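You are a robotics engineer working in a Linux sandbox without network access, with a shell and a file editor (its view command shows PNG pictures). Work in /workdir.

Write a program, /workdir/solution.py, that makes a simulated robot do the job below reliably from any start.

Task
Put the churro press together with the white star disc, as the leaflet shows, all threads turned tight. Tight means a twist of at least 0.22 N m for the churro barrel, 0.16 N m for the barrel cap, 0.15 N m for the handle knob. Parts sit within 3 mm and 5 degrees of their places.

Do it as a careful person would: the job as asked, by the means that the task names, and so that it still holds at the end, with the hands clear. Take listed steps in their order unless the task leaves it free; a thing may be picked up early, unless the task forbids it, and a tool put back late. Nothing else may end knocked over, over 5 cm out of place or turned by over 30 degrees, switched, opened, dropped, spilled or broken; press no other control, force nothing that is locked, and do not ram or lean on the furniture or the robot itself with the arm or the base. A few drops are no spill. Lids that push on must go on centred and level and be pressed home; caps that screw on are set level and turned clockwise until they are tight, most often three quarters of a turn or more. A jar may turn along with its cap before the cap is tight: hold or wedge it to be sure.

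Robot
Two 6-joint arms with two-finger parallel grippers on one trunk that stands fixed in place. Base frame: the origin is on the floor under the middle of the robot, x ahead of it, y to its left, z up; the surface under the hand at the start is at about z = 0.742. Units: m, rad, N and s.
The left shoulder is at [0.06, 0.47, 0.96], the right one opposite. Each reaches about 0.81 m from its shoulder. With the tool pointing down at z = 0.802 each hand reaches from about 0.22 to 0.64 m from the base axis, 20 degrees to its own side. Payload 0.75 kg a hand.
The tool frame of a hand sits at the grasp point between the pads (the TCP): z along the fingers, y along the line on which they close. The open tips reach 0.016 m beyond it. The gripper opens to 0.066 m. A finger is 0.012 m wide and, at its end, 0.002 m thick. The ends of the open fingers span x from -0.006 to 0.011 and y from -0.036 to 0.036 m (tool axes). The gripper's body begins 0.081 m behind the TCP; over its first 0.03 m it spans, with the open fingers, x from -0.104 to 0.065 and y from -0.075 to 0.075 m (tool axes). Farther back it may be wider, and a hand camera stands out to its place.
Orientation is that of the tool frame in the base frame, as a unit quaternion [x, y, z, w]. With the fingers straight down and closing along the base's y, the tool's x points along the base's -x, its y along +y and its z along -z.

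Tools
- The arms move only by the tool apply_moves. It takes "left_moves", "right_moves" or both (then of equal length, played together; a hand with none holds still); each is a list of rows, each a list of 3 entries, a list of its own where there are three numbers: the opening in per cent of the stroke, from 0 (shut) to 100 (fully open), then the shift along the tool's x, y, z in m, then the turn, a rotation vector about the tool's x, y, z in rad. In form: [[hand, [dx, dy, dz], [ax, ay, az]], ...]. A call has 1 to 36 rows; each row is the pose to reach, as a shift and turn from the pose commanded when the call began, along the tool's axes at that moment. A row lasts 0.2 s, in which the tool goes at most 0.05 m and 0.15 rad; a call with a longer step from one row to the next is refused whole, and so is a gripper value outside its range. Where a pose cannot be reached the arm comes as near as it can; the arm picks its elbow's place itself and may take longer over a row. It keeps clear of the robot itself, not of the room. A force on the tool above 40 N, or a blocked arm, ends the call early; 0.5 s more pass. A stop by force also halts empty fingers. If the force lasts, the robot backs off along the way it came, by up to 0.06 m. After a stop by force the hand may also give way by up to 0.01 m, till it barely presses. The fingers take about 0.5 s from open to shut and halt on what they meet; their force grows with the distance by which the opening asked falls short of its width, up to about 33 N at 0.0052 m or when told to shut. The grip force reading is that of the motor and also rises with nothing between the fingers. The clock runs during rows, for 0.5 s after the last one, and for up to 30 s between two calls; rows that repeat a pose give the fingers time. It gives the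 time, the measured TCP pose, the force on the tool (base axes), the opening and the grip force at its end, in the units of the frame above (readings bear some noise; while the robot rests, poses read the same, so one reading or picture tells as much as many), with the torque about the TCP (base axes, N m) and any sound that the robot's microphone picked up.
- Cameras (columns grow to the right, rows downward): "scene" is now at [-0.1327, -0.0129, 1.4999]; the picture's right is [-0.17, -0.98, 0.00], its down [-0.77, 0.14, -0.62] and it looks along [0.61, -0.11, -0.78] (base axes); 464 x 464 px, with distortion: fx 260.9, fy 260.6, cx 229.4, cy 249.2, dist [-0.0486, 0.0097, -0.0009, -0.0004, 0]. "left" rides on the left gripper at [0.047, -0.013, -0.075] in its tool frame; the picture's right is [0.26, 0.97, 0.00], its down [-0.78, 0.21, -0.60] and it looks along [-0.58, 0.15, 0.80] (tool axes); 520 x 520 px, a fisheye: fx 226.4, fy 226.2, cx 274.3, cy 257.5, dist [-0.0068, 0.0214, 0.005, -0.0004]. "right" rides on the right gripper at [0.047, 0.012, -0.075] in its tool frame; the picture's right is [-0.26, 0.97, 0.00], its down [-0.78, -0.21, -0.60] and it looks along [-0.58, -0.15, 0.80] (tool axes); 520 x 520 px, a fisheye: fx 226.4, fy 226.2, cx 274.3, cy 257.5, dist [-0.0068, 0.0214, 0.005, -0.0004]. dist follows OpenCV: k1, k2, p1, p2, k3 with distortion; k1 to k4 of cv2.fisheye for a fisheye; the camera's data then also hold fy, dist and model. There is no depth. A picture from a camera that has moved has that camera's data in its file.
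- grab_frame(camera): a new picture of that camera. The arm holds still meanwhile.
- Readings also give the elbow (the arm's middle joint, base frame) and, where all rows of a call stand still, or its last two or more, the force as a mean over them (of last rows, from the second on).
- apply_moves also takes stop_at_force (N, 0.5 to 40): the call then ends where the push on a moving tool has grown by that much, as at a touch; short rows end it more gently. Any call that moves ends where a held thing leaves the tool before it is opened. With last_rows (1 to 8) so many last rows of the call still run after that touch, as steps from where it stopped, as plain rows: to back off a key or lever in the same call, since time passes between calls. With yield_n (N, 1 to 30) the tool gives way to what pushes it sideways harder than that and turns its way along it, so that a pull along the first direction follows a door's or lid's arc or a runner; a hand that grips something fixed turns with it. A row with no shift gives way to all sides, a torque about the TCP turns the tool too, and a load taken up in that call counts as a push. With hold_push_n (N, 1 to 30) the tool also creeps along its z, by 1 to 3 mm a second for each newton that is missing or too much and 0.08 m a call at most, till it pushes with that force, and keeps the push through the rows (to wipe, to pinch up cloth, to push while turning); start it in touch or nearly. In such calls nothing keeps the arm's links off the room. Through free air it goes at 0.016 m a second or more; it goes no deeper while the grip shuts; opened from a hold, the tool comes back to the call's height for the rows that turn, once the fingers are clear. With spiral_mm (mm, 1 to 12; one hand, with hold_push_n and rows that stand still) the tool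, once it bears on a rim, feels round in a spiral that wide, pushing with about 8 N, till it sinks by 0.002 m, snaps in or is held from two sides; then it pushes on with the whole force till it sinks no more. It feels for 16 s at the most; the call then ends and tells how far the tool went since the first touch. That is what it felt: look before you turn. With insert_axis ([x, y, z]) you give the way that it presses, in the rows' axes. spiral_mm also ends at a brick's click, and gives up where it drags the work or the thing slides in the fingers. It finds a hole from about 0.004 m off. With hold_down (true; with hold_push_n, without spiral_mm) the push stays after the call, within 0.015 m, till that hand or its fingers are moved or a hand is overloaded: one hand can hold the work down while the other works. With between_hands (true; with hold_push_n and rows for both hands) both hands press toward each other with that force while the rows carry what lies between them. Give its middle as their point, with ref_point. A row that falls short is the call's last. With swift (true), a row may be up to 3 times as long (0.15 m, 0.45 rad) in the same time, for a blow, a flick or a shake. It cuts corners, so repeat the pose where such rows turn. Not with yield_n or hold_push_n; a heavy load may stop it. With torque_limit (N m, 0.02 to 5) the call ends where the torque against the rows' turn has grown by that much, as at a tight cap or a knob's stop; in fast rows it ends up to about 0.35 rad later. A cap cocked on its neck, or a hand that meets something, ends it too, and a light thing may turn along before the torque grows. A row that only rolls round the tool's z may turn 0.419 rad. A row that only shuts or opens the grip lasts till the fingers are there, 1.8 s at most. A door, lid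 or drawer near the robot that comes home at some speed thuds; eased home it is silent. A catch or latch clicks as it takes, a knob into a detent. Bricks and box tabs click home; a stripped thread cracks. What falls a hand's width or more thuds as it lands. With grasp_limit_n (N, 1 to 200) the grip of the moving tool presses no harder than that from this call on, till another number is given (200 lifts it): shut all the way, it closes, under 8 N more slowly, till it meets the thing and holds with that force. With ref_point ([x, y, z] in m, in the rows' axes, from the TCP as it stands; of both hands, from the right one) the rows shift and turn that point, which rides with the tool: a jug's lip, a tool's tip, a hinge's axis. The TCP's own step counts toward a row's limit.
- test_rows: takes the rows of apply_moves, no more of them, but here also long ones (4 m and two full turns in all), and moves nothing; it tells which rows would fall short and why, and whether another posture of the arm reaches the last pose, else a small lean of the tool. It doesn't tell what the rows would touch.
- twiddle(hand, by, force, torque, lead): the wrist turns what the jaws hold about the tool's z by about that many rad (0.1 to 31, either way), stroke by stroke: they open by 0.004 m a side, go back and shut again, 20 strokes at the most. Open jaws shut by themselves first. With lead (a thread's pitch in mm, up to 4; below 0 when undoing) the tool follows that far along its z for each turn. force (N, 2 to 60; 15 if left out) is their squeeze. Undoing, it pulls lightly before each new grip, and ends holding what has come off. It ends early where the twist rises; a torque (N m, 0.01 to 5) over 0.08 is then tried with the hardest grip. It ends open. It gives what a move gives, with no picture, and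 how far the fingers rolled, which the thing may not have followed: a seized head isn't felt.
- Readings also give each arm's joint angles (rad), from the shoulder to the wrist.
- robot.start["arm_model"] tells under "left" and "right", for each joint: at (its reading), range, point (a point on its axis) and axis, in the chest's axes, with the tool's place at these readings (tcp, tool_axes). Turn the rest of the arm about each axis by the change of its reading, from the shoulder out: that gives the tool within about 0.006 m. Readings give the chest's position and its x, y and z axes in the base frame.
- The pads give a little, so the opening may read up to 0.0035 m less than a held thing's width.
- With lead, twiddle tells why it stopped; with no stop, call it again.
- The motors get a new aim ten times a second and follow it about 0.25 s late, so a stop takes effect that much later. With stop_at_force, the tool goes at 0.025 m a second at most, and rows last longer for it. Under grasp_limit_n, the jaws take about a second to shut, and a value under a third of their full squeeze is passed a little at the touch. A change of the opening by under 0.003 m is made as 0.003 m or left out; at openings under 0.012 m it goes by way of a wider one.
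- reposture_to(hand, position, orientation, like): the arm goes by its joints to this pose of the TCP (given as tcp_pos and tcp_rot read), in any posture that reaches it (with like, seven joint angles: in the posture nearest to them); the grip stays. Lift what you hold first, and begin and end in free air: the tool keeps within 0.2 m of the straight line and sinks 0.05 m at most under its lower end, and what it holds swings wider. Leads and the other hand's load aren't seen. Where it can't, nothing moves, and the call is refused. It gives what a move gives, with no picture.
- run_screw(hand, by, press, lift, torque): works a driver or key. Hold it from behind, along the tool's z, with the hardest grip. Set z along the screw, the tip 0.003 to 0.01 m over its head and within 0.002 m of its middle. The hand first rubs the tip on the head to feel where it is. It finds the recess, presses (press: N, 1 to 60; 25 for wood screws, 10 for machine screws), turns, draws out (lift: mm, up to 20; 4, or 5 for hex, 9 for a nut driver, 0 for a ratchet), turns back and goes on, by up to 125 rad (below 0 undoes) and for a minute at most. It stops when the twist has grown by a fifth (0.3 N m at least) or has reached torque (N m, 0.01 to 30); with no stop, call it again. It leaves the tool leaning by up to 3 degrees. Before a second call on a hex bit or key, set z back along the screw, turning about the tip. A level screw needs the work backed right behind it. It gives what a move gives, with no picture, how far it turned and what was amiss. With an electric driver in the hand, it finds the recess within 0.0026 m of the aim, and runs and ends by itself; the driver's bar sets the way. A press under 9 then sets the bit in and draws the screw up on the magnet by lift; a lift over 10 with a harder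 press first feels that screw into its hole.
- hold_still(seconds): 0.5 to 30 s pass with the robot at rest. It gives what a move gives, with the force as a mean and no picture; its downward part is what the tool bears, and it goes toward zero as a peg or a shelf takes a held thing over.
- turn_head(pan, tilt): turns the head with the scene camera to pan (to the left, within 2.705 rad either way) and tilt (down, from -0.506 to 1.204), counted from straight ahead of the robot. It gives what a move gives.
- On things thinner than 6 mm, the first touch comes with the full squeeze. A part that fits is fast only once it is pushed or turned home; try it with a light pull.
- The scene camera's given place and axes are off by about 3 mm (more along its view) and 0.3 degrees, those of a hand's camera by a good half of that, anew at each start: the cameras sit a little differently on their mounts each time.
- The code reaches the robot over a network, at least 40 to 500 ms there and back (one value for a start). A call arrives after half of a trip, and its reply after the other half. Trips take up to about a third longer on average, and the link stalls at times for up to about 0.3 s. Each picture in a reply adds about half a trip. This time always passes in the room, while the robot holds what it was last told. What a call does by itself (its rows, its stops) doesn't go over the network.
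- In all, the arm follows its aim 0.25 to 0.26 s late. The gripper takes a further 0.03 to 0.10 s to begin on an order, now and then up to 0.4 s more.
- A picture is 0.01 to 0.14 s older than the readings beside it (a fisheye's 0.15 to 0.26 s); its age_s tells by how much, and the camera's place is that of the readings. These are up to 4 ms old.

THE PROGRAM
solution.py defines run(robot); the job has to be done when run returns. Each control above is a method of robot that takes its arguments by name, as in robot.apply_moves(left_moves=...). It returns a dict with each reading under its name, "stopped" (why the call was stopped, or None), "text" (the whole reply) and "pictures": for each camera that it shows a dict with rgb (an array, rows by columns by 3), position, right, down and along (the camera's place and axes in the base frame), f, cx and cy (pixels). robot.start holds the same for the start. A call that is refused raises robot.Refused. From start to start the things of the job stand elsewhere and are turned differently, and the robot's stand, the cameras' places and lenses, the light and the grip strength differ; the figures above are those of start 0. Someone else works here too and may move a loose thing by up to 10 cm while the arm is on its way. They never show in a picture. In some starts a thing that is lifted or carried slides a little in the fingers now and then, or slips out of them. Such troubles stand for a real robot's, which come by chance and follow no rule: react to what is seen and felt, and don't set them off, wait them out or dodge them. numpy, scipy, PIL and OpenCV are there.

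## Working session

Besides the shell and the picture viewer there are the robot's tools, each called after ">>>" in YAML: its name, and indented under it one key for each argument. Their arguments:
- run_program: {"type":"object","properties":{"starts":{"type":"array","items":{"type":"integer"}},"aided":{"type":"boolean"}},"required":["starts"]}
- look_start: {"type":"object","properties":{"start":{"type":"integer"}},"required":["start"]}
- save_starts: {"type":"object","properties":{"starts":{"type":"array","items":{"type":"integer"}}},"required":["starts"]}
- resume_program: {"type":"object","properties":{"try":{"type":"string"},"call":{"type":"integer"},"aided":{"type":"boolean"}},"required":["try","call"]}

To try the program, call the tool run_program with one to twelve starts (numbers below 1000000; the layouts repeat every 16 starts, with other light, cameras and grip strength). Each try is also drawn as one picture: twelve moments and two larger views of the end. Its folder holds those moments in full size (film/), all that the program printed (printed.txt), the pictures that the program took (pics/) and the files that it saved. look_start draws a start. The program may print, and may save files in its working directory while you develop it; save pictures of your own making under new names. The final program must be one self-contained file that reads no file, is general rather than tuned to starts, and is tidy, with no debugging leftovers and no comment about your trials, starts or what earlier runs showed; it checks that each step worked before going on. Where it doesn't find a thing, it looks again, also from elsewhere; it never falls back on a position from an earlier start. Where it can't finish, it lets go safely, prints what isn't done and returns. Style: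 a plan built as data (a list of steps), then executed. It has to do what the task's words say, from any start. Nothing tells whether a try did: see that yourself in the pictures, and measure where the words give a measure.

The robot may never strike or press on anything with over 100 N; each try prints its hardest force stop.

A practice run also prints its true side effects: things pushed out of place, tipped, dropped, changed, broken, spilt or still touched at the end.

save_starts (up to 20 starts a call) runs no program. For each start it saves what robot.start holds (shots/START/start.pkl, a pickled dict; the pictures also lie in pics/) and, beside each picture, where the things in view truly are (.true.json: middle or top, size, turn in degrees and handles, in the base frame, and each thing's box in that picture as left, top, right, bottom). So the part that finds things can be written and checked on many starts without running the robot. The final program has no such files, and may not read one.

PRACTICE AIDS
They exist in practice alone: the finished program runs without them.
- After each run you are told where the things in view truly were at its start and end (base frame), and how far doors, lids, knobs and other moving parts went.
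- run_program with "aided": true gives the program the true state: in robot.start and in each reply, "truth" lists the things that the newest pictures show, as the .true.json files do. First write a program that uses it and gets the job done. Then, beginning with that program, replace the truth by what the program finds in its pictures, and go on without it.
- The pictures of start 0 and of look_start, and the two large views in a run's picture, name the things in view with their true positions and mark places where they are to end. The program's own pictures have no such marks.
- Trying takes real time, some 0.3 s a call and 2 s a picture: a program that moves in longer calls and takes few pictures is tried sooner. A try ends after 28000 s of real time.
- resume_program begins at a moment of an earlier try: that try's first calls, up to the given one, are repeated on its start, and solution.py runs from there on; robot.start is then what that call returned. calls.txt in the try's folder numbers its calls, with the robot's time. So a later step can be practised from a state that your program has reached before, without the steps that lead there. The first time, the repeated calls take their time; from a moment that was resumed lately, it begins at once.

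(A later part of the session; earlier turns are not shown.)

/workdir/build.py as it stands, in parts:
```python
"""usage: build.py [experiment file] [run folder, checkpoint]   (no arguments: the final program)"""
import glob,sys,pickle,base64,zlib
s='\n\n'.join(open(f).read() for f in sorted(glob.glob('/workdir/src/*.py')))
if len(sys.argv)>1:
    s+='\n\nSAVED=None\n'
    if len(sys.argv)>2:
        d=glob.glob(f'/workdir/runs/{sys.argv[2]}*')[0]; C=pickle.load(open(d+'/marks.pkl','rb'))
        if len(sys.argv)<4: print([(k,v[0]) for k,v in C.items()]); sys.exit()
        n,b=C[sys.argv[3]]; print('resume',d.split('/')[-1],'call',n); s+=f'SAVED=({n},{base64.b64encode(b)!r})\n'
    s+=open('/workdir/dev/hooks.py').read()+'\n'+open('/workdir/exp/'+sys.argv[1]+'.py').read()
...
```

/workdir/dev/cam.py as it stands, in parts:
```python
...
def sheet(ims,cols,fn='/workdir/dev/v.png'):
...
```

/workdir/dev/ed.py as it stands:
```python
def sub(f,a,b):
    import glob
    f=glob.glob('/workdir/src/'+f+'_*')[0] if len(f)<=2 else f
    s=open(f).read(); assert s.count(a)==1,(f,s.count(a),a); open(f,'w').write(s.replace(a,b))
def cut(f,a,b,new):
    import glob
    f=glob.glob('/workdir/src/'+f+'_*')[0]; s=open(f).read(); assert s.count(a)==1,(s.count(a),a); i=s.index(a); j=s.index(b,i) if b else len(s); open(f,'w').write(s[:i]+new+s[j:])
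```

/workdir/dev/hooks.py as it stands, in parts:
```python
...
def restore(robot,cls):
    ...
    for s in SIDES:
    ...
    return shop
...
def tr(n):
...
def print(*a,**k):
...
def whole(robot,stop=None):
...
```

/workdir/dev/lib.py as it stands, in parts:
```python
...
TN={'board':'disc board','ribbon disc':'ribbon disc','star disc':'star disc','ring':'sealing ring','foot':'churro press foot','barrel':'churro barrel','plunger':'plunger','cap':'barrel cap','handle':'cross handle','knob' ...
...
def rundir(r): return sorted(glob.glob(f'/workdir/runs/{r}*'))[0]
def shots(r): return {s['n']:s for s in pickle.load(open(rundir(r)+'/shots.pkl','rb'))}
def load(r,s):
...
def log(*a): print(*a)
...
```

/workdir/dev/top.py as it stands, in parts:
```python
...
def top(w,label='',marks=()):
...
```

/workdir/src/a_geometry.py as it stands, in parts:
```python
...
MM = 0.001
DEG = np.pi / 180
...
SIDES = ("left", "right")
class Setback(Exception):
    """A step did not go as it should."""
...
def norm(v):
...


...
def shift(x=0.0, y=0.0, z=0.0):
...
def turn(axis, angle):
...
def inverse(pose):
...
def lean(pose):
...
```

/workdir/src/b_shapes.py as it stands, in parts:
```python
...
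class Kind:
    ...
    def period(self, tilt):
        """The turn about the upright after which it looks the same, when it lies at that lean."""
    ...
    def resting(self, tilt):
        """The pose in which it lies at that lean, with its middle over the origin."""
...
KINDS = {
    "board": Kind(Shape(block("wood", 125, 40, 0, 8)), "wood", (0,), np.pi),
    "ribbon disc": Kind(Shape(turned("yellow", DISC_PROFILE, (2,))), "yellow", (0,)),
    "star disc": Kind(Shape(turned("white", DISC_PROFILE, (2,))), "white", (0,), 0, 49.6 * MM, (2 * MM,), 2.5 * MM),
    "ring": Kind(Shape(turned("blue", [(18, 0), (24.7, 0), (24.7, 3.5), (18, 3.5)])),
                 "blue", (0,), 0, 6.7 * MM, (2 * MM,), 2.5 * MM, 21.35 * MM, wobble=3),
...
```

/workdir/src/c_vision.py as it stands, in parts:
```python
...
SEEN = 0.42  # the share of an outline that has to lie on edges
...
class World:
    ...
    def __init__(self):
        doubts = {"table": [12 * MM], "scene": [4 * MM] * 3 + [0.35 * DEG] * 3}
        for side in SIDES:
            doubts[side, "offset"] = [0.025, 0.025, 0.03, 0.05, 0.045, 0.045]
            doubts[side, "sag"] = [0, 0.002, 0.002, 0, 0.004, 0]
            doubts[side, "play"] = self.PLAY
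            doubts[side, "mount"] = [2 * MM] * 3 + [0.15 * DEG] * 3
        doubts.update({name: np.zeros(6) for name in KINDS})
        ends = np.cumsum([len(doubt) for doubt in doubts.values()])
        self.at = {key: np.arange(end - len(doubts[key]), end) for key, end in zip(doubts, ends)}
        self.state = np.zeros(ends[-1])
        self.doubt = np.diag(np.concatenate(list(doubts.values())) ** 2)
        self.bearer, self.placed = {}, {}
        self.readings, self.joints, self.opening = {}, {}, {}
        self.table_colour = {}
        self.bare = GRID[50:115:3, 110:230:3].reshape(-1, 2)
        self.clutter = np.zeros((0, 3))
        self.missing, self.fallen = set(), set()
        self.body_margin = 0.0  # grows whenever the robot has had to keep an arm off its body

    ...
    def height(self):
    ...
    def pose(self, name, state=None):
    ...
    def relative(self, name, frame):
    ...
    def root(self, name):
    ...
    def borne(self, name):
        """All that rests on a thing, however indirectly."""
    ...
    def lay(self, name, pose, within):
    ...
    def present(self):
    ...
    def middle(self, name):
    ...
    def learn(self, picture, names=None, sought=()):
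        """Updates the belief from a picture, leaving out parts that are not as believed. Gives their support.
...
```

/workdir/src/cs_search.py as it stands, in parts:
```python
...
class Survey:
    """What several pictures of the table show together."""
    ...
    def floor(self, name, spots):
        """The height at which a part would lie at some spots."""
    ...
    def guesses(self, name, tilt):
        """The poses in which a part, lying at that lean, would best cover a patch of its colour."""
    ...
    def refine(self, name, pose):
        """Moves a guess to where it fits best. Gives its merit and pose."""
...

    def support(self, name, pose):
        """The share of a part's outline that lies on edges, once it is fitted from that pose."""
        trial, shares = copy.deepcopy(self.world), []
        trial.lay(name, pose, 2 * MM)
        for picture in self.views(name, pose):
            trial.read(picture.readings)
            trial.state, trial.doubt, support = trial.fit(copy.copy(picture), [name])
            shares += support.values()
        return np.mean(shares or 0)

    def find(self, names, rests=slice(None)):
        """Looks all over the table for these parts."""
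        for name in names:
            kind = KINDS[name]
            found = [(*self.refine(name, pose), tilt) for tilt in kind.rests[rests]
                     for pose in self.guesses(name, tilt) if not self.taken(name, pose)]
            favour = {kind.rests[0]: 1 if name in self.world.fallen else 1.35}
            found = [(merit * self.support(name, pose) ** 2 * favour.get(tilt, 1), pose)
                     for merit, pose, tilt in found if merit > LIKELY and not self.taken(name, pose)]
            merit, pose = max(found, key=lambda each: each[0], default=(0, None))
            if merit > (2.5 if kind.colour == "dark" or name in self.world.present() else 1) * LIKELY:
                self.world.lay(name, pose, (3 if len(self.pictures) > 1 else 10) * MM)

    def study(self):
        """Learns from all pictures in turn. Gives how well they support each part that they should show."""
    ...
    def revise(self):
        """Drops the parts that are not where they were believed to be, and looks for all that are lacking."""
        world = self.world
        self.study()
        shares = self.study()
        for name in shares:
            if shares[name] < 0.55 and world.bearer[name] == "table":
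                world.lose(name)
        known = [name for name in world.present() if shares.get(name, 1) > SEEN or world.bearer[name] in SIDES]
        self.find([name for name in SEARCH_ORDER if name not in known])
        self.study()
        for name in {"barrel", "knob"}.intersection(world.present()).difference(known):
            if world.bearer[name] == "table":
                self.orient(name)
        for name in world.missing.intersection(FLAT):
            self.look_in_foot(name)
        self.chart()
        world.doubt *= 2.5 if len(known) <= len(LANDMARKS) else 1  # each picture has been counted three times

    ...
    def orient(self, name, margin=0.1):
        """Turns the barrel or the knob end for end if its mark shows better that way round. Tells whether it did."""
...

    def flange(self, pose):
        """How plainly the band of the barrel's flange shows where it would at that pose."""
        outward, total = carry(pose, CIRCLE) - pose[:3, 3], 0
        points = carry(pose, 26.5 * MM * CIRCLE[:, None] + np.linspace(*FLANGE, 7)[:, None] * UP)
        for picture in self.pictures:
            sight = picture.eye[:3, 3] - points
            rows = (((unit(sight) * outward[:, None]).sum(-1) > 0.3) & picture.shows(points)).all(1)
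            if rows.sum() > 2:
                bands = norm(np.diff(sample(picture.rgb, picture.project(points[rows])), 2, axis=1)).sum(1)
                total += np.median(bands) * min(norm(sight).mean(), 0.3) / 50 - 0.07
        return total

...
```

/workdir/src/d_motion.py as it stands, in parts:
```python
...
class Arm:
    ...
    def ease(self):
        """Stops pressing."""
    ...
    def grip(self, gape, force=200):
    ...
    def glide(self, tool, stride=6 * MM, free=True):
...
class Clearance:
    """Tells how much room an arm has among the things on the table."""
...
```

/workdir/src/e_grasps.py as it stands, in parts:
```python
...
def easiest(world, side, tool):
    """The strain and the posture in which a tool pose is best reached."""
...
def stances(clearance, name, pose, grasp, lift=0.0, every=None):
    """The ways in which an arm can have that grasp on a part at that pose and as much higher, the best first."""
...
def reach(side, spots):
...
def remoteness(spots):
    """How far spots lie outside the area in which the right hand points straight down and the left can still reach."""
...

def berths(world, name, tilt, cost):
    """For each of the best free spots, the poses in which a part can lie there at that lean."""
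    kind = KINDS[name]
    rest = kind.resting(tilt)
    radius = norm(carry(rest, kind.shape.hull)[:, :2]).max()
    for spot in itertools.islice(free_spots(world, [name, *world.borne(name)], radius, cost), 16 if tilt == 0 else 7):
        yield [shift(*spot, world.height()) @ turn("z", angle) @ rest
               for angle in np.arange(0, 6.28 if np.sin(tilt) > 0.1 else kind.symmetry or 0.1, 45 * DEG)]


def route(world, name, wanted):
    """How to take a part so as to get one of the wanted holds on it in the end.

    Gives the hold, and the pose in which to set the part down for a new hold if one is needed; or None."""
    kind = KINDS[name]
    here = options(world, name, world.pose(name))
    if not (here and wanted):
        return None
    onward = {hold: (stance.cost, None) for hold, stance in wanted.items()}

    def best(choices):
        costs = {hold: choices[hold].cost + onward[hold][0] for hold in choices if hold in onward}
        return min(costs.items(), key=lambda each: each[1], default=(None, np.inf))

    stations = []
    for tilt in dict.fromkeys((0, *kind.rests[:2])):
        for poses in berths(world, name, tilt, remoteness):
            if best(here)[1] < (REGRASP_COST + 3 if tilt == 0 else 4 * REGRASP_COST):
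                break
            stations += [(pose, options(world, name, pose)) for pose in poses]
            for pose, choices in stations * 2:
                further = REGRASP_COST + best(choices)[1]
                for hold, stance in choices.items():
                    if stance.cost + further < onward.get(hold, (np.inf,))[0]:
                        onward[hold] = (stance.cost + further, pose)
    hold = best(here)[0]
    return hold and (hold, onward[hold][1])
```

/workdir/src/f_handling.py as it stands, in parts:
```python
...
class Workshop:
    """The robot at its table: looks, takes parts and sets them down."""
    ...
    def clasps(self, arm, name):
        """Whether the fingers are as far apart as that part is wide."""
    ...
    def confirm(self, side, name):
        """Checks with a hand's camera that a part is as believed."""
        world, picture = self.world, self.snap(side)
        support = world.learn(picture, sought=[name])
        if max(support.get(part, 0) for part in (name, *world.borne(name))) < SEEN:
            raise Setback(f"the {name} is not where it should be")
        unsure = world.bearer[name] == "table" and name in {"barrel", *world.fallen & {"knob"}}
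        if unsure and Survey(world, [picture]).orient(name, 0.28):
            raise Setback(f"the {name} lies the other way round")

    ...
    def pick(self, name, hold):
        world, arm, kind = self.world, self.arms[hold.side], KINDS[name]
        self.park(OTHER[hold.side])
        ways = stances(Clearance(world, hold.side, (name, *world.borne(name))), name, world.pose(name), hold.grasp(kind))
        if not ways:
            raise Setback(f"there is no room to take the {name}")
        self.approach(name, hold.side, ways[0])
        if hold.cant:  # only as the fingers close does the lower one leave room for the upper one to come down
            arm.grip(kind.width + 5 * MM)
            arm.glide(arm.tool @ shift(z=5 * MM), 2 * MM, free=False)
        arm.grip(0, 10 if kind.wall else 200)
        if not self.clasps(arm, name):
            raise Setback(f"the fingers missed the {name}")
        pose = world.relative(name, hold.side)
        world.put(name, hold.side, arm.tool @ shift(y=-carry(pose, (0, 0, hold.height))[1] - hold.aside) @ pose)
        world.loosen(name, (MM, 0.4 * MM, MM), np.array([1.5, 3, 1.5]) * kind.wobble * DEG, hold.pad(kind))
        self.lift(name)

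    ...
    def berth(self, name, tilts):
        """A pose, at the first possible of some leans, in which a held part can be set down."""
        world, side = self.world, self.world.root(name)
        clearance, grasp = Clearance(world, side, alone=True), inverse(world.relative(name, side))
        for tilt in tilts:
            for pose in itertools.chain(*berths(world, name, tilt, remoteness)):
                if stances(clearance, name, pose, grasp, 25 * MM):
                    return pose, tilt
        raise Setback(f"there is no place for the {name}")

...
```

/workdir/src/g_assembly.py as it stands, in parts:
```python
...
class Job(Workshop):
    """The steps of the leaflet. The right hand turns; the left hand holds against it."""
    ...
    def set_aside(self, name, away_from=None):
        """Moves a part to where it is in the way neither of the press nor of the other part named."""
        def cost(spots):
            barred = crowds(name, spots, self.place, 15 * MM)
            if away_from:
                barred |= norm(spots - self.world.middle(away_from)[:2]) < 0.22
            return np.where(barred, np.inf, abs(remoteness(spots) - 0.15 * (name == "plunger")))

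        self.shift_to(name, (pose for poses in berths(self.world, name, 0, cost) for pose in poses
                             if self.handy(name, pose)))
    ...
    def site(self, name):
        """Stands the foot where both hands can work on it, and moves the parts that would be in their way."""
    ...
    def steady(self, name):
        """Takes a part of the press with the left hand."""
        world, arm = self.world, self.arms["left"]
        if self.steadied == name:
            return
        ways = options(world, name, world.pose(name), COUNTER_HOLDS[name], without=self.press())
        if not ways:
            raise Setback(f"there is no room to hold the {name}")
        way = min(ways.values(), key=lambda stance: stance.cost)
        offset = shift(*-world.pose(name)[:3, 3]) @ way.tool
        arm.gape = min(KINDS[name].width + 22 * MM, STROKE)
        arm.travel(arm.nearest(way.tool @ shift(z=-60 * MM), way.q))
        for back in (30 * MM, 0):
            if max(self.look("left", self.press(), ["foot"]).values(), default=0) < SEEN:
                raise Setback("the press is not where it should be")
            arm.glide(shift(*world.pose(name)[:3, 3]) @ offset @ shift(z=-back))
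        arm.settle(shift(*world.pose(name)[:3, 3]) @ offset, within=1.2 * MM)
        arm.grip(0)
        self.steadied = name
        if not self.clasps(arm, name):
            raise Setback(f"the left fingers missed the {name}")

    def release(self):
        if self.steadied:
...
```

```bash
cd /workdir/dev && cat > t_.py <<'EOF'
from lib import *
from top import top
r='050_start80'; S=shots(r); w,p=load(r,S[546]); w.learn(p,None,['handle'])
print(w.pose('left'),w.relative('handle','left'),w.joints['left'])
c=Clearance(w,'left',alone=True); g=inverse(w.relative('handle','left'))
for t in (42,138,90):
    for poses in berths(w,'handle',t*DEG,remoteness):
        print(t,poses[0][:2,3],[len(stances(c,'handle',p,g,.025)) for p in poses],[round(min(easiest(w,'left',p@turn('z',a)@g)[0] for a in (0,np.pi) if (p@turn('z',a)@g)[2,2]<0),1) for p in poses])
sheet([top(w,'')],1)
EOF
python t_.py
```

```text
[[ 0.943 -0.332  0.003  0.405]
 [-0.332 -0.943  0.001  0.048]
 [ 0.002 -0.002 -1.     0.805]
 [ 0.     0.     0.     1.   ]] [[-1.     0.025  0.008  0.001]
 [-0.009 -0.01  -1.     0.007]
 [-0.025 -1.     0.011  0.021]
 [ 0.     0.     0.     1.   ]] [ 0.892  0.853  1.083 -0.033  1.205 -2.604]
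42 [ 0.284 -0.227] [0, 0, 0, 0, 0, 0, 0, 0] [inf, inf, inf, inf, inf, inf, inf, inf]
42 [ 0.336 -0.235] [0, 0, 0, 0, 0, 0, 0, 0] [inf, inf, inf, inf, inf, inf, inf, inf]
42 [ 0.384 -0.255] [0, 0, 0, 0, 0, 0, 0, 0] [inf, inf, inf, inf, inf, inf, inf, inf]
42 [ 0.524 -0.211] [0, 0, 0, 0, 0, 0, 0, 0] [inf, inf, inf, inf, inf, inf, inf, inf]
42 [ 0.476 -0.255] [0, 0, 0, 0, 0, 0, 0, 0] [inf, inf, inf, inf, inf, inf, inf, inf]
42 [ 0.54  -0.259] [0, 0, 0, 0, 0, 0, 0, 0] [inf, inf, inf, inf, inf, inf, inf, inf]
42 [ 0.284 -0.175] [0, 0, 0, 0, 0, 0, 0, 0] [np.float64(0.9), inf, inf, inf, inf, inf, inf, inf]
138 [ 0.284 -0.227] [0, 0, 0, 0, 0, 0, 0, 0] [inf, inf, inf, inf, inf, inf, inf, inf]
138 [ 0.336 -0.235] [0, 0, 0, 0, 0, 0, 0, 0] [inf, inf, inf, inf, inf, inf, inf, inf]
138 [ 0.384 -0.255] [0, 0, 0, 0, 0, 0, 0, 0] [inf, inf, inf, inf, inf, inf, inf, inf]
138 [ 0.524 -0.211] [0, 0, 0, 0, 0, 0, 0, 0] [inf, inf, inf, inf, inf, inf, inf, inf]
138 [ 0.476 -0.255] [0, 0, 0, 0, 0, 0, 0, 0] [inf, inf, inf, inf, inf, inf, inf, inf]
138 [ 0.54  -0.259] [0, 0, 0, 0, 0, 0, 0, 0] [inf, inf, inf, inf, inf, inf, inf, inf]
138 [ 0.284 -0.175] [0, 0, 0, 0, 0, 0, 0, 0] [inf, inf, inf, inf, np.float64(1.9), np.float64(0.5), inf, inf]
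90 [ 0.284 -0.225] [0, 0, 0, 0, 0, 0, 0, 0] [inf, inf, inf, inf, inf, inf, inf, inf]
90 [ 0.336 -0.233] [0, 0, 0, 0, 0, 0, 0, 0] [inf, inf, inf, inf, inf, inf, inf, inf]
90 [ 0.384 -0.253] [0, 0, 0, 0, 0, 0, 0, 0] [inf, inf, inf, inf, inf, inf, inf, inf]
90 [ 0.524 -0.209] [0, 0, 0, 0, 0, 0, 0, 0] [inf, inf, inf, inf, inf, inf, inf, inf]
90 [ 0.476 -0.253] [0, 0, 0, 0, 0, 0, 0, 0] [inf, inf, inf, inf, inf, inf, inf, inf]
90 [ 0.54  -0.257] [0, 0, 0, 0, 0, 0, 0, 0] [inf, inf, inf, inf, inf, inf, inf, inf]
90 [ 0.284 -0.173] [0, 0, 0, 0, 0, 0, 0, 0] [inf, inf, inf, inf, inf, inf, inf, inf]
```

View /workdir/dev/v.png

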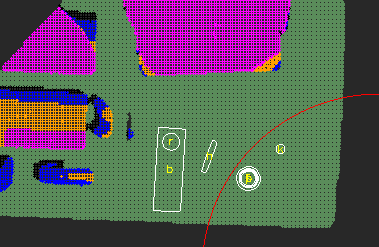

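```bash
cd /workdir/dev && cat > e_.py <<'EOF'
from ed import *
sub('f','''        for tilt in tilts:
            for pose in itertools.chain(*berths(world, name, tilt, remoteness)):
''','''
        def cost(spots):
            return remoteness(spots) + 3 * np.maximum(reach(side, spots) - 0.56, 0)

        for tilt in tilts:
            for pose in itertools.chain(*berths(world, name, tilt, cost, 25)):
''')
sub('e','''def berths(world, name, tilt, cost):''','''def berths(world, name, tilt, cost, count=16):''')
sub('e','''radius, cost), 16 if tilt == 0 else 7):''','''radius, cost), count):''')
sub('e','''berths(world, name, tilt, remoteness):''','''berths(world, name, tilt, remoteness, 7 if tilt else 16):''')
sub('f','''        if not self.clasps(arm, name):
            raise Setback(f"the fingers missed the {name}")
        pose =''','''        if not self.clasps(arm, name):
            world.fallen.add(name)
            raise Setback(f"the fingers missed the {name}")
        pose =''')
sub('cs','''        known = [name for name in world.present() if shares.get(name, 1) > SEEN or world.bearer[name] in SIDES]
''','''        known = [name for name in world.present() if shares.get(name, 1) > SEEN or world.bearer[name] in SIDES]
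        known = [name for name in known if not (name in world.fallen and world.bearer[name] == "table")]
''')
EOF
python e_.py; cat > t_.py <<'EOF'
from lib import *
r='050_start80'; S=shots(r); w,p=load(r,S[546]); w.learn(p,None,['handle'])
j=Workshop.__new__(Workshop); j.world=w; print(j.berth('handle',DEG*np.array([42,138,90])))
r='050_start82'; S=shots(r)
for a,b in ((792,826),(838,872)):
    ns=[n for n in S if a<=n<=b]; P=[load(r,S[n]) for n in ns]; w=P[-1][0]; w.fallen.add('knob')
    s=Survey(w,[p for _,p in P]); print(s.study()); s.revise(); print(w.pose('knob'),S[ns[-1]]['truth']['handle knob'])
for n,k,a,rep in pickle.load(open(rundir('050_start76')+'/calls.pkl','rb')):
    if 45<=n<=62 and 'left_opening' in rep: print(n,k,rep['left_tcp_pos'],rep['left_opening'],rep['left_wrist_force'],[(t['centre'],t['tilt']) for t in rep.get('truth') or [] if t['name']=='cross handle'])
EOF
python t_.py
```

```text
(array([[ 0.   , -0.743,  0.669,  0.403],
       [ 1.   ,  0.   , -0.   ,  0.036],
       [ 0.   ,  0.669,  0.743,  0.745],
       [ 0.   ,  0.   ,  0.   ,  1.   ]]), np.float64(0.7330382858376184))
{'board': np.float64(0.9808508732646664), 'ribbon disc': np.float64(0.8377281947261663), 'foot': np.float64(0.8449864728020193), 'cap': np.float64(0.9382688289136768), 'handle': np.float64(0.8108232380559282), 'plunger': np.float64(0.9206349206349206), 'barrel': np.float64(0.9571146245059289), 'knob': np.float64(0.8967799642218246)}
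[[ 0.259  0.966 -0.     0.456]
 [-0.966  0.259 -0.    -0.121]
 [ 0.     0.     1.     0.73 ]
 [ 0.     0.     0.     1.   ]] {'name': 'handle knob', 'centre': [0.456, -0.118, 0.746], 'size': [0.028, 0.028, 0.019], 'yaw': -166.0, 'tilt': 90, 'foot_top_z': [0.726, 0.765]}
{'board': np.float64(0.9721540414727042), 'ribbon disc': np.float64(0.8123827392120075), 'foot': np.float64(0.8651321398124467), 'cap': np.float64(0.9297069351596084), 'handle': np.float64(0.8321184885119309), 'plunger': np.float64(0.9767441860465116), 'barrel': np.float64(0.9396825396825397), 'knob': np.float64(0.9049372384937239)}
[[ 0.259  0.966 -0.     0.459]
 [-0.966  0.259  0.    -0.119]
 [ 0.     0.     1.     0.73 ]
 [ 0.     0.     0.     1.   ]] {'name': 'handle knob', 'centre': [0.459, -0.114, 0.745], 'size': [0.028, 0.028, 0.019], 'yaw': -147.0, 'tilt': 90, 'foot_top_z': [0.725, 0.765]}
46 apply_moves [0.2487, 0.0438, 0.7567] 0.0436 [2.6, -1.1, 7.5] [([0.237, 0.048, 0.743], 0)]
47 apply_moves [0.2486, 0.0438, 0.7568] 0.0436 [-2.0, 4.0, 4.7] [([0.237, 0.048, 0.743], 0)]
48 apply_moves [0.2486, 0.0438, 0.7568] 0.0436 [2.8, -2.5, 5.6] [([0.237, 0.048, 0.743], 0)]
49 apply_moves [0.2486, 0.0438, 0.7567] 0.0436 [-0.2, 2.5, 6.4] [([0.237, 0.048, 0.743], 0)]
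50 apply_moves [0.2487, 0.0439, 0.7567] 0.0436 [1.1, 1.6, 8.9] [([0.237, 0.048, 0.743], 0)]
51 apply_moves [0.2487, 0.0439, 0.7567] 0.0436 [1.5, 1.0, 8.0] [([0.237, 0.048, 0.743], 0)]
52 apply_moves [0.2486, 0.0439, 0.7567] 0.0436 [4.7, -4.7, 8.3] [([0.237, 0.048, 0.743], 0)]
53 apply_moves [0.2486, 0.0439, 0.7567] 0.0436 [0.7, 1.0, 6.6] [([0.237, 0.048, 0.743], 0)]
54 apply_moves [0.2486, 0.0439, 0.7568] 0.0436 [0.6, 0.9, 6.7] [([0.237, 0.048, 0.743], 0)]
55 apply_moves [0.2486, 0.0439, 0.7567] 0.0436 [-1.0, 1.7, 6.7] [([0.237, 0.048, 0.743], 0)]
56 apply_moves [0.2485, 0.044, 0.7568] 0.044 [2.5, -2.5, 4.2] [([0.237, 0.048, 0.743], 0)]
57 apply_moves [0.2484, 0.044, 0.7568] 0.0436 [0.6, 1.5, 4.1] [([0.237, 0.048, 0.743], 0)]
58 apply_moves [0.2486, 0.044, 0.7568] 0.0436 [-0.1, 2.4, 6.7] [([0.237, 0.048, 0.743], 0)]
59 apply_moves [0.2479, 0.0435, 0.7567] 0.0264 [0.0, 1.1, 1.1] [([0.237, 0.048, 0.743], 0)]
60 apply_moves [0.2434, 0.0418, 0.7533] 0.0264 [0.7, -0.1, 4.2] [([0.234, 0.047, 0.748], 40)]
61 apply_moves [0.2439, 0.0421, 0.7524] 0.0136 [3.1, -5.2, 6.8] [([0.237, 0.049, 0.748], 69)]
62 apply_moves [0.2439, 0.0421, 0.7524] 0.0136 [2.7, -5.2, 6.7] [([0.237, 0.049, 0.748], 69)]
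```

```bash
cd /workdir/dev && cat > e_.py <<'EOF'
from ed import *
cut('f','''        if hold.cant:''','''        arm.grip(0, 10''','''        if hold.cant:  # the upper fingertip only catches with the lower one close to the table
            arm.grip(kind.width + 14 * MM)
            arm.glide(shift(z=-4 * MM) @ arm.tool, 2 * MM, free=False)
            arm.ease()
''')
EOF
python e_.py; cat > ../exp/p.py <<'EOF'
def main(robot):
    s=restore(robot,Job)
    class Stop(BaseException): pass
    def stop(*a,**k): raise Stop
    Job.set_down=stop
    try: s.site('foot')
    except Stop: print('held',tr('handle'),s.arms['left'].opening)
    except Setback as e: print(e,tr('handle'))
    for n,k,a,rep in CALLS[-8:]:
        if 'left_opening' in rep: print(n,rep['left_tcp_pos'],rep['left_opening'],rep['left_wrist_force'],[(t['centre'],t['tilt']) for t in rep.get('truth') or [] if t['name']=='cross handle'])
EOF
cd ..; python build.py p 050_start76 0; cd dev; cat > t_.py <<'EOF'
from lib import *
r='050_start82'; S=shots(r)
for a,b in ((792,826),(838,872)):
    ns=[n for n in S if a<=n<=b]; P=[load(r,S[n]) for n in ns]; w=P[-1][0]; w.fallen.add('knob')
    s=Survey(w,[p for _,p in P]); s.study(); s.study()
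    for t in KINDS['knob'].rests:
        for g in s.guesses('knob',t):
            m,p=s.refine('knob',g)
            if m>.15: print(round(t/DEG),round(m,2),round(s.support('knob',p),2),p[:3,3],p[:3,2])
for n in (784,786,830,832):
    w,p=load(r,S[n]); w.learn(p,None,['knob']); s=Survey(w,[p]); k=KINDS['knob']; c=w.middle('knob'); t0=time.time()
    print(n,round(s.support('knob',w.pose('knob')),2),np.round([s.support('knob',shift(*c[:2],w.height())@turn('z',a*DEG)@k.resting(np.pi/2)) for a in range(0,360,15)],2),time.time()-t0)
EOF
python t_.py
```

```text
resume 050_start76 call 40
0 0.73 0.81 [ 0.456 -0.121  0.729] [0. 0. 1.]
90 0.7 0.71 [ 0.464 -0.126  0.743] [-0.845  0.536  0.   ]
90 0.71 0.73 [ 0.447 -0.118  0.743] [ 0.91  -0.414  0.   ]
180 0.61 0.78 [ 0.457 -0.123  0.748] [ 0. -0. -1.]
180 0.35 0.64 [0.296 0.546 0.748] [ 0. -0. -1.]
0 0.73 0.8 [ 0.458 -0.119  0.729] [0. 0. 1.]
90 0.74 0.81 [ 0.449 -0.114  0.742] [ 0.88  -0.476  0.   ]
90 0.72 0.68 [ 0.466 -0.124  0.742] [-0.845  0.536  0.   ]
180 0.65 0.78 [ 0.459 -0.12   0.748] [ 0. -0. -1.]
180 0.39 0.52 [0.296 0.549 0.748] [ 0. -0. -1.]
784 0.55 [0.34 0.42 0.43 0.39 0.46 0.35 0.49 0.47 0.51 0.46 0.39 0.36 0.45 0.36 0.75 0.64 0.44 0.53 0.46 0.51 0.52 0.31 0.38 0.33] 0.6660447120666504
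786 0.52 [0.3  0.4  0.42 0.45 0.48 0.45 0.41 0.43 0.28 0.41 0.32 0.32 0.39 0.39 0.64 0.62 0.44 0.44 0.44 0.41 0.47 0.4  0.39 0.29] 0.6859862804412842
830 0.57 [0.45 0.64 0.48 0.47 0.42 0.49 0.33 0.36 0.44 0.34 0.5  0.4  0.41 0.96 0.44 0.43 0.39 0.51 0.37 0.44 0.34 0.4  0.34 0.47] 0.63706374168396
832 0.49 [0.29 0.68 0.47 0.43 0.28 0.45 0.4  0.49 0.52 0.42 0.46 0.47 0.54 0.97 0.5  0.4  0.42 0.48 0.47 0.43 0.39 0.35 0.32 0.44] 0.6822044849395752
```

>>> resume_program:
  try: "050_start76"
  call: 40
  aided: true

```text
start 76: the program ran to its end; ended at 138 s after 24 calls; force stops 0; side effects: churro handle is still touched; picture: runs/051_start76/film.png
truly, at the start (base frame, m): churro press foot middle [0.5, 0.11, 0.753], turned -169.0 degrees; star disc middle [0.39, 0.318, 0.756], turned 88.0 degrees; sealing ring middle [0.305, 0.322, 0.755], turned 88.0 degrees; plunger middle [0.42, -0.121, 0.822], turned -7.0 degrees; cross handle middle [0.237, 0.048, 0.743], turned 112.0 degrees; churro barrel middle [0.525, -0.015, 0.762], turned 88.0 degrees; barrel cap middle [0.368, 0.065, 0.745], turned -154.0 degrees; handle knob middle [0.342, 0.139, 0.745], turned -132.0 degrees; disc board middle [0.39, 0.318, 0.744], turned -92.0 degrees; ribbon disc middle [0.474, 0.315, 0.756], turned 88.0 degrees; clamp bar middle [0.442, 0.445, 0.742], turned -87.0 degrees; leaflet middle [0.711, 0.144, 0.868], turned -86.0 degrees; hoof yoke middle [0.447, 0.52, 0.771], turned -87.0 degrees
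truly, at the end (base frame, m): churro press foot middle [0.5, 0.11, 0.753], turned -169.0 degrees; star disc middle [0.39, 0.318, 0.756], turned 88.0 degrees; sealing ring middle [0.305, 0.322, 0.755], turned 88.0 degrees; plunger middle [0.42, -0.121, 0.822], turned -7.0 degrees; cross handle middle [0.238, 0.047, 0.777], turned 111.0 degrees; churro barrel middle [0.525, -0.015, 0.762], turned 88.0 degrees; barrel cap middle [0.368, 0.065, 0.745], turned -154.0 degrees; handle knob middle [0.342, 0.139, 0.745], turned -132.0 degrees; disc board middle [0.39, 0.318, 0.744], turned -92.0 degrees; brown pizza box right front ear middle [0.449, -0.553, 0.737], turned to -0.0 degrees (shut 90.0, open 0.0); brown pizza box right side middle [0.456, -0.67, 0.737], turned to 0.0 degrees (shut 90.0, open 0.0)
truly, parts that move: brown pizza box right front ear turns from 90 (shut) to 0 (open) degrees: -0 at the start, -0 to -0 on the way, -0 at the end; brown pizza box right side turns from 90 (shut) to 0 (open) degrees: 0 at the start, 0 to 0 on the way, 0 at the end; brown pizza box inner wall turns from 90 (shut) to 0 (open) degrees: 0 at the start, 0 to 0 on the way, 0 at the end
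BUG self.set_down(name, pose)
           ~~~~~~~~~~~~~^^^^^^^^^^^^
  File "solution.py", line 2445, in stop
    def stop(*a,**k): raise Stop
                      ^^^^^^^^^^
<run_path>.main.<locals>.Stop

held handle [0.238, 0.047, 0.777] yaw 111.0 tilt 8 0.022
57 [0.2483, 0.0436, 0.7566] 0.0436 [1.7, -1.1, 6.8] [([0.237, 0.048, 0.743], 0)]
58 [0.2483, 0.0436, 0.7566] 0.0436 [0.7, 1.9, 8.1] [([0.237, 0.048, 0.743], 0)]
59 [0.247, 0.0431, 0.7553] 0.0356 [2.7, -3.1, 0.8] [([0.237, 0.048, 0.743], 0)]
60 [0.2474, 0.0429, 0.755] 0.0352 [-3.4, 7.9, 9.1] [([0.237, 0.048, 0.743], 0)]
61 [0.2473, 0.0428, 0.7551] 0.0352 [0.0, 0.4, 1.4] [([0.237, 0.048, 0.743], 0)]
62 [0.2475, 0.042, 0.7564] 0.0224 [2.9, -4.4, 2.3] [([0.238, 0.047, 0.743], 4)]
63 [0.2478, 0.0415, 0.7907] 0.022 [3.3, -5.4, -1.8] [([0.238, 0.047, 0.777], 8)]
```

```bash
cd /workdir/dev && cat > e_.py <<'EOF'
from ed import *
sub('cs','''        known = [name for name in known if not (name in world.fallen and world.bearer[name] == "table")]
''','''        known = [name for name in known if not (name in world.doubted and world.bearer[name] == "table")]
        world.doubted.clear()
''')
sub('c','''self.missing, self.fallen = set(), set()''','''self.missing, self.fallen, self.doubted = set(), set(), set()''')
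sub('f','''            world.fallen.add(name)
''','''            world.doubted.add(name)
''')
sub('cs','''1 if name in self.world.fallen else 1.35}''','''1 if name in self.world.fallen else 1.35}''')
sub('cs','''        world.doubted.clear()
''','''        world.fallen, world.doubted = world.fallen | world.doubted, set()
''')
sub('cs','''    def support(self, name, pose):''','''    def support(self, name, pose, within=2 * MM):''')
sub('cs','''trial.lay(name, pose, 2 * MM)''','''trial.lay(name, pose, within)''')
sub('cs','''    def flange(self, pose):''','''    def reconsider(self, name):
        """Lays a part on another of its sides if its outline then fits much better. Tells whether it did."""
        world, kind = self.world, KINDS[name]
        spot = world.middle(name)[:2]
        poses = [shift(*spot, self.floor(name, spot)) @ turn("z", angle) @ kind.resting(tilt)
                 for tilt in kind.rests if abs(np.sin(tilt) - np.sin(lean(world.pose(name)))) > 0.5
                 for angle in np.arange(0, kind.period(tilt) or 0.1, 10 * DEG)]
        shares = [self.support(name, pose, 4 * MM) for pose in poses]
        better = max(shares, default=0) > max(self.support(name, world.pose(name)) + 0.2, 0.75)
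        if better:
            world.lay(name, poses[np.argmax(shares)], 4 * MM)
            world.fallen.add(name)
            self.study()
        return better

    def flange(self, pose):''')
sub('f','''        if max(support.get(part, 0) for part in (name, *world.borne(name))) < SEEN:
            raise Setback(f"the {name} is not where it should be")
        unsure = world.bearer[name] == "table" and name in {"barrel", *world.fallen & {"knob"}}
        if unsure and Survey(world, [picture]).orient(name, 0.28):
''','''        support = max(support.get(part, 0) for part in (name, *world.borne(name)))
        lies, view = world.bearer[name] == "table", Survey(world, [picture])
        if lies and name in ("knob", "handle") and support < 0.7 and view.reconsider(name):
            raise Setback(f"the {name} lies on another side")
        if support < SEEN:
            world.doubted.add(name)
            raise Setback(f"the {name} is not where it should be")
        if lies and name in {"barrel", *world.fallen & {"knob"}} and view.orient(name, 0.28):
''')
EOF
python e_.py; cat > rc.py <<'EOF'
from lib import *
import re
from multiprocessing import Pool
def one(d):
    out=[]; S=None
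    for l in open(d+'/log.txt'):
        m=re.match(r'(\d+) +see [lr]',l)
        if not m: continue
        for name in ('knob','handle'):
            k=re.search(name[:4]+r':([0-9.]+)',l)
            if k and float(k[1])<.7:
                S=S or shots(d.split('/')[-1]); s=S[int(m[1])]; W=pickle.loads(zlib.decompress(s['world']))
                if W['bearer'][name]!='table': continue
                w,p=load(0,s)
                if norm(w.middle(name)-w.pose(p.camera)[:3,3])>.08: continue
                sup=w.learn(p,None,[name]).get(name,0); t=lean(w.pose(name))/DEG
                b=Survey(w,[p]).reconsider(name)
                out.append((d[-11:],m[1],name,round(sup,2),round(t),'->',round(lean(w.pose(name))/DEG) if b else '-','true',s['truth'][TN[name]]['tilt']))
    return out
for o in sum(Pool(2).map(one,[d for d in sorted(glob.glob('/workdir/runs/0[45]*')+glob.glob('/workdir/runs/037*')) if os.path.exists(d+'/log.txt')]),[]): print(*o)
EOF
timeout 560 python rc.py
```

```text
037_start34 86 knob 0.68 0 -> - true 0
037_start39 480 knob 0.0 0 -> - true 0
037_start43 418 knob 0.0 0 -> - true 0
040_start35 593 handle 0.64 90 -> - true 90
040_start35 600 handle 0.36 0 -> - true 90
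040_start35 633 handle 0.39 0 -> - true 90
040_start35 663 handle 0.67 90 -> - true 90
040_start35 669 handle 0.41 0 -> - true 90
040_start35 697 handle 0.61 90 -> - true 90
040_start35 704 handle 0.35 0 -> - true 90
040_start35 734 handle 0.64 90 -> - true 90
040_start35 738 handle 0.42 0 -> - true 90
040_start35 740 handle 0.44 0 -> 90 true 90
040_start35 742 handle 0.39 0 -> 90 true 90
042_start35 593 handle 0.66 90 -> - true 90
042_start35 608 handle 0.65 90 -> - true 90
043_start49 31 handle 0.0 0 -> - true 0
043_start49 369 handle 0.55 0 -> 90 true 0
043_start51 398 handle 0.64 0 -> - true 0
043_start51 441 knob 0.0 0 -> - true 0
043_start52 563 knob 0.67 0 -> - true 180
/044_start2 604 handle 0.68 0 -> - true 0
/044_start2 619 handle 0.64 0 -> - true 0
/044_start3 66 knob 0.0 0 -> - true 0
/044_start3 514 handle 0.67 0 -> - true 0
/044_start9 640 knob 0.68 90 -> - true 90
/046_start2 636 handle 0.68 0 -> - true 0
/046_start6 125 handle 0.64 0 -> - true 0
/046_start6 623 handle 0.28 0 -> - true 0
047_start64 500 handle 0.58 0 -> - true 0
047_start66 106 knob 0.0 0 -> - true 0
047_start68 384 handle 0.39 0 -> - true 0
047_start69 481 knob 0.0 0 -> - true 0
048_start76 523 handle 0.63 0 -> - true 0
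050_start76 45 handle 0.66 0 -> - true 0
050_start76 102 handle 0.38 0 -> - true 90
050_start76 141 handle 0.55 90 -> - true 90
050_start76 143 handle 0.54 90 -> - true 90
050_start76 159 handle 0.67 0 -> - true 180
050_start80 591 handle 0.61 90 -> - true 90
050_start80 640 handle 0.6 0 -> - true 180
050_start82 784 knob 0.56 0 -> - true 90
050_start82 786 knob 0.52 0 -> 90 true 90
050_start82 830 knob 0.57 0 -> 90 true 90
050_start82 832 knob 0.47 0 -> 90 true 90
050_start82 876 knob 0.49 0 -> 90 true 90
050_start82 878 knob 0.48 0 -> 90 true 90
050_start82 923 knob 0.49 0 -> 90 true 90
050_start82 925 knob 0.49 0 -> 90 true 90
050_start84 412 handle 0.65 0 -> - true 0
051_start76 45 handle 0.65 0 -> - true 0
```

```bash
cd /workdir/dev && cat > e_.py <<'EOF'
from ed import *
sub('cs','''        world.fallen, world.doubted = world.fallen | world.doubted, set()
''','''        world.doubted.clear()
''')
sub('f','''            world.doubted.add(name)
            raise Setback(f"the fingers missed''','''            world.doubted.add(name)
            world.fallen.add(name)  # the fingers may have tipped it
            raise Setback(f"the fingers missed''')
sub('f','''name in ("knob", "handle") and support''','''name == "knob" and support''')
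EOF
python e_.py; cat ../exp/odd.py; cd ..; X='boar|ribb|cap|hand|knob|star|ring' W=170 ./lg 050_start84 | awk '/STEP 6/{f=1} /STEP 7/{f=0} f' | tail -8
```

```text
ATTEMPTS=3
SETS=[{'cap':1,'knob':1,'ring':0},{'cap':2,'knob':2,'star disc':0},{'foot':1,'knob':1,'plunger':1},{'knob':1,'cap':2,'plunger':1}]
def main(robot):
    k=int(abs(robot.start['left_tcp_pos'][0])*1e4+.5)%4; log('SET',SETS[k]); _r=Job.recover
    def recover(s,afresh):
        _r(s,afresh)
        while SETS[k]:
            n,ti=SETS[k].popitem(); t=KINDS[n].rests[ti]; log('ODD',n,ti)
            s.shift_to(n,(p for ps in berths(s.world,n,t,lambda x:norm(x-(.42,-.22))) for p in ps)); s.world.fallen.add(n); log('ODDED',tr(n))
        if not s.__dict__.get('odd'):
            s.odd=1
            for n in s.world.fallen: s.world.lose(n)
            mark('odd',s); _r(s,False)
            for n in s.world.fallen: log('FOUND',round(lean(s.world.pose(n))/DEG),round(np.arctan2(*s.world.pose(n)[1::-1,2])/DEG),tr(n))
    Job.recover=recover
    whole(robot)
368 see r plun:0.88[8 -3 -1] barr:0.87[5 -1 0]
368 = [ 0.16 -0.62 -1.2 -0.09 -0.1 0.05] plunger [0.348, -0.045, 0.981] yaw 35.0 tilt 0 barrel [0.35, -0.046, 0.83] yaw -55.0 tilt 0
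391 see r foot:0.90[5 -1 -2] barr:0.93[6 -1 0]
396 CHECK_SEATED right plunger
397 see l foot:0.72[5 -1 -2] plun:0.63[6 -3 1] barr:0.66[5 -2 0]
398 see r foot:0.91[5 -1 -2] plun:0.75[5 -2 -1] barr:0.92[6 -1 0]
398 = [ 0.68 0.22 -0.1 ] plunger [0.349, -0.045, 0.858] yaw 36.0 tilt 1 barrel [0.35, -0.046, 0.83] yaw -55.0 tilt 0
399 MARK 7
```

```bash
cd /workdir && cat > exp/slide.py <<'EOF'
ATTEMPTS=5
def main(robot):
    k=[0,0,9,15][int(abs(robot.start['left_tcp_pos'][0])*1e4+.5)%4]; _s=Job.steady; once=[k]
    def steady(s,n):
        if s.world.root('plunger')=='right' and once:
            s.world.placed['plunger']=s.world.placed['plunger']@shift(z=once.pop()*MM); print('slide',k)
        _s(s,n)
    Job.steady=steady
    whole(robot)
EOF
python build.py slide
```

```text
(no output)
```

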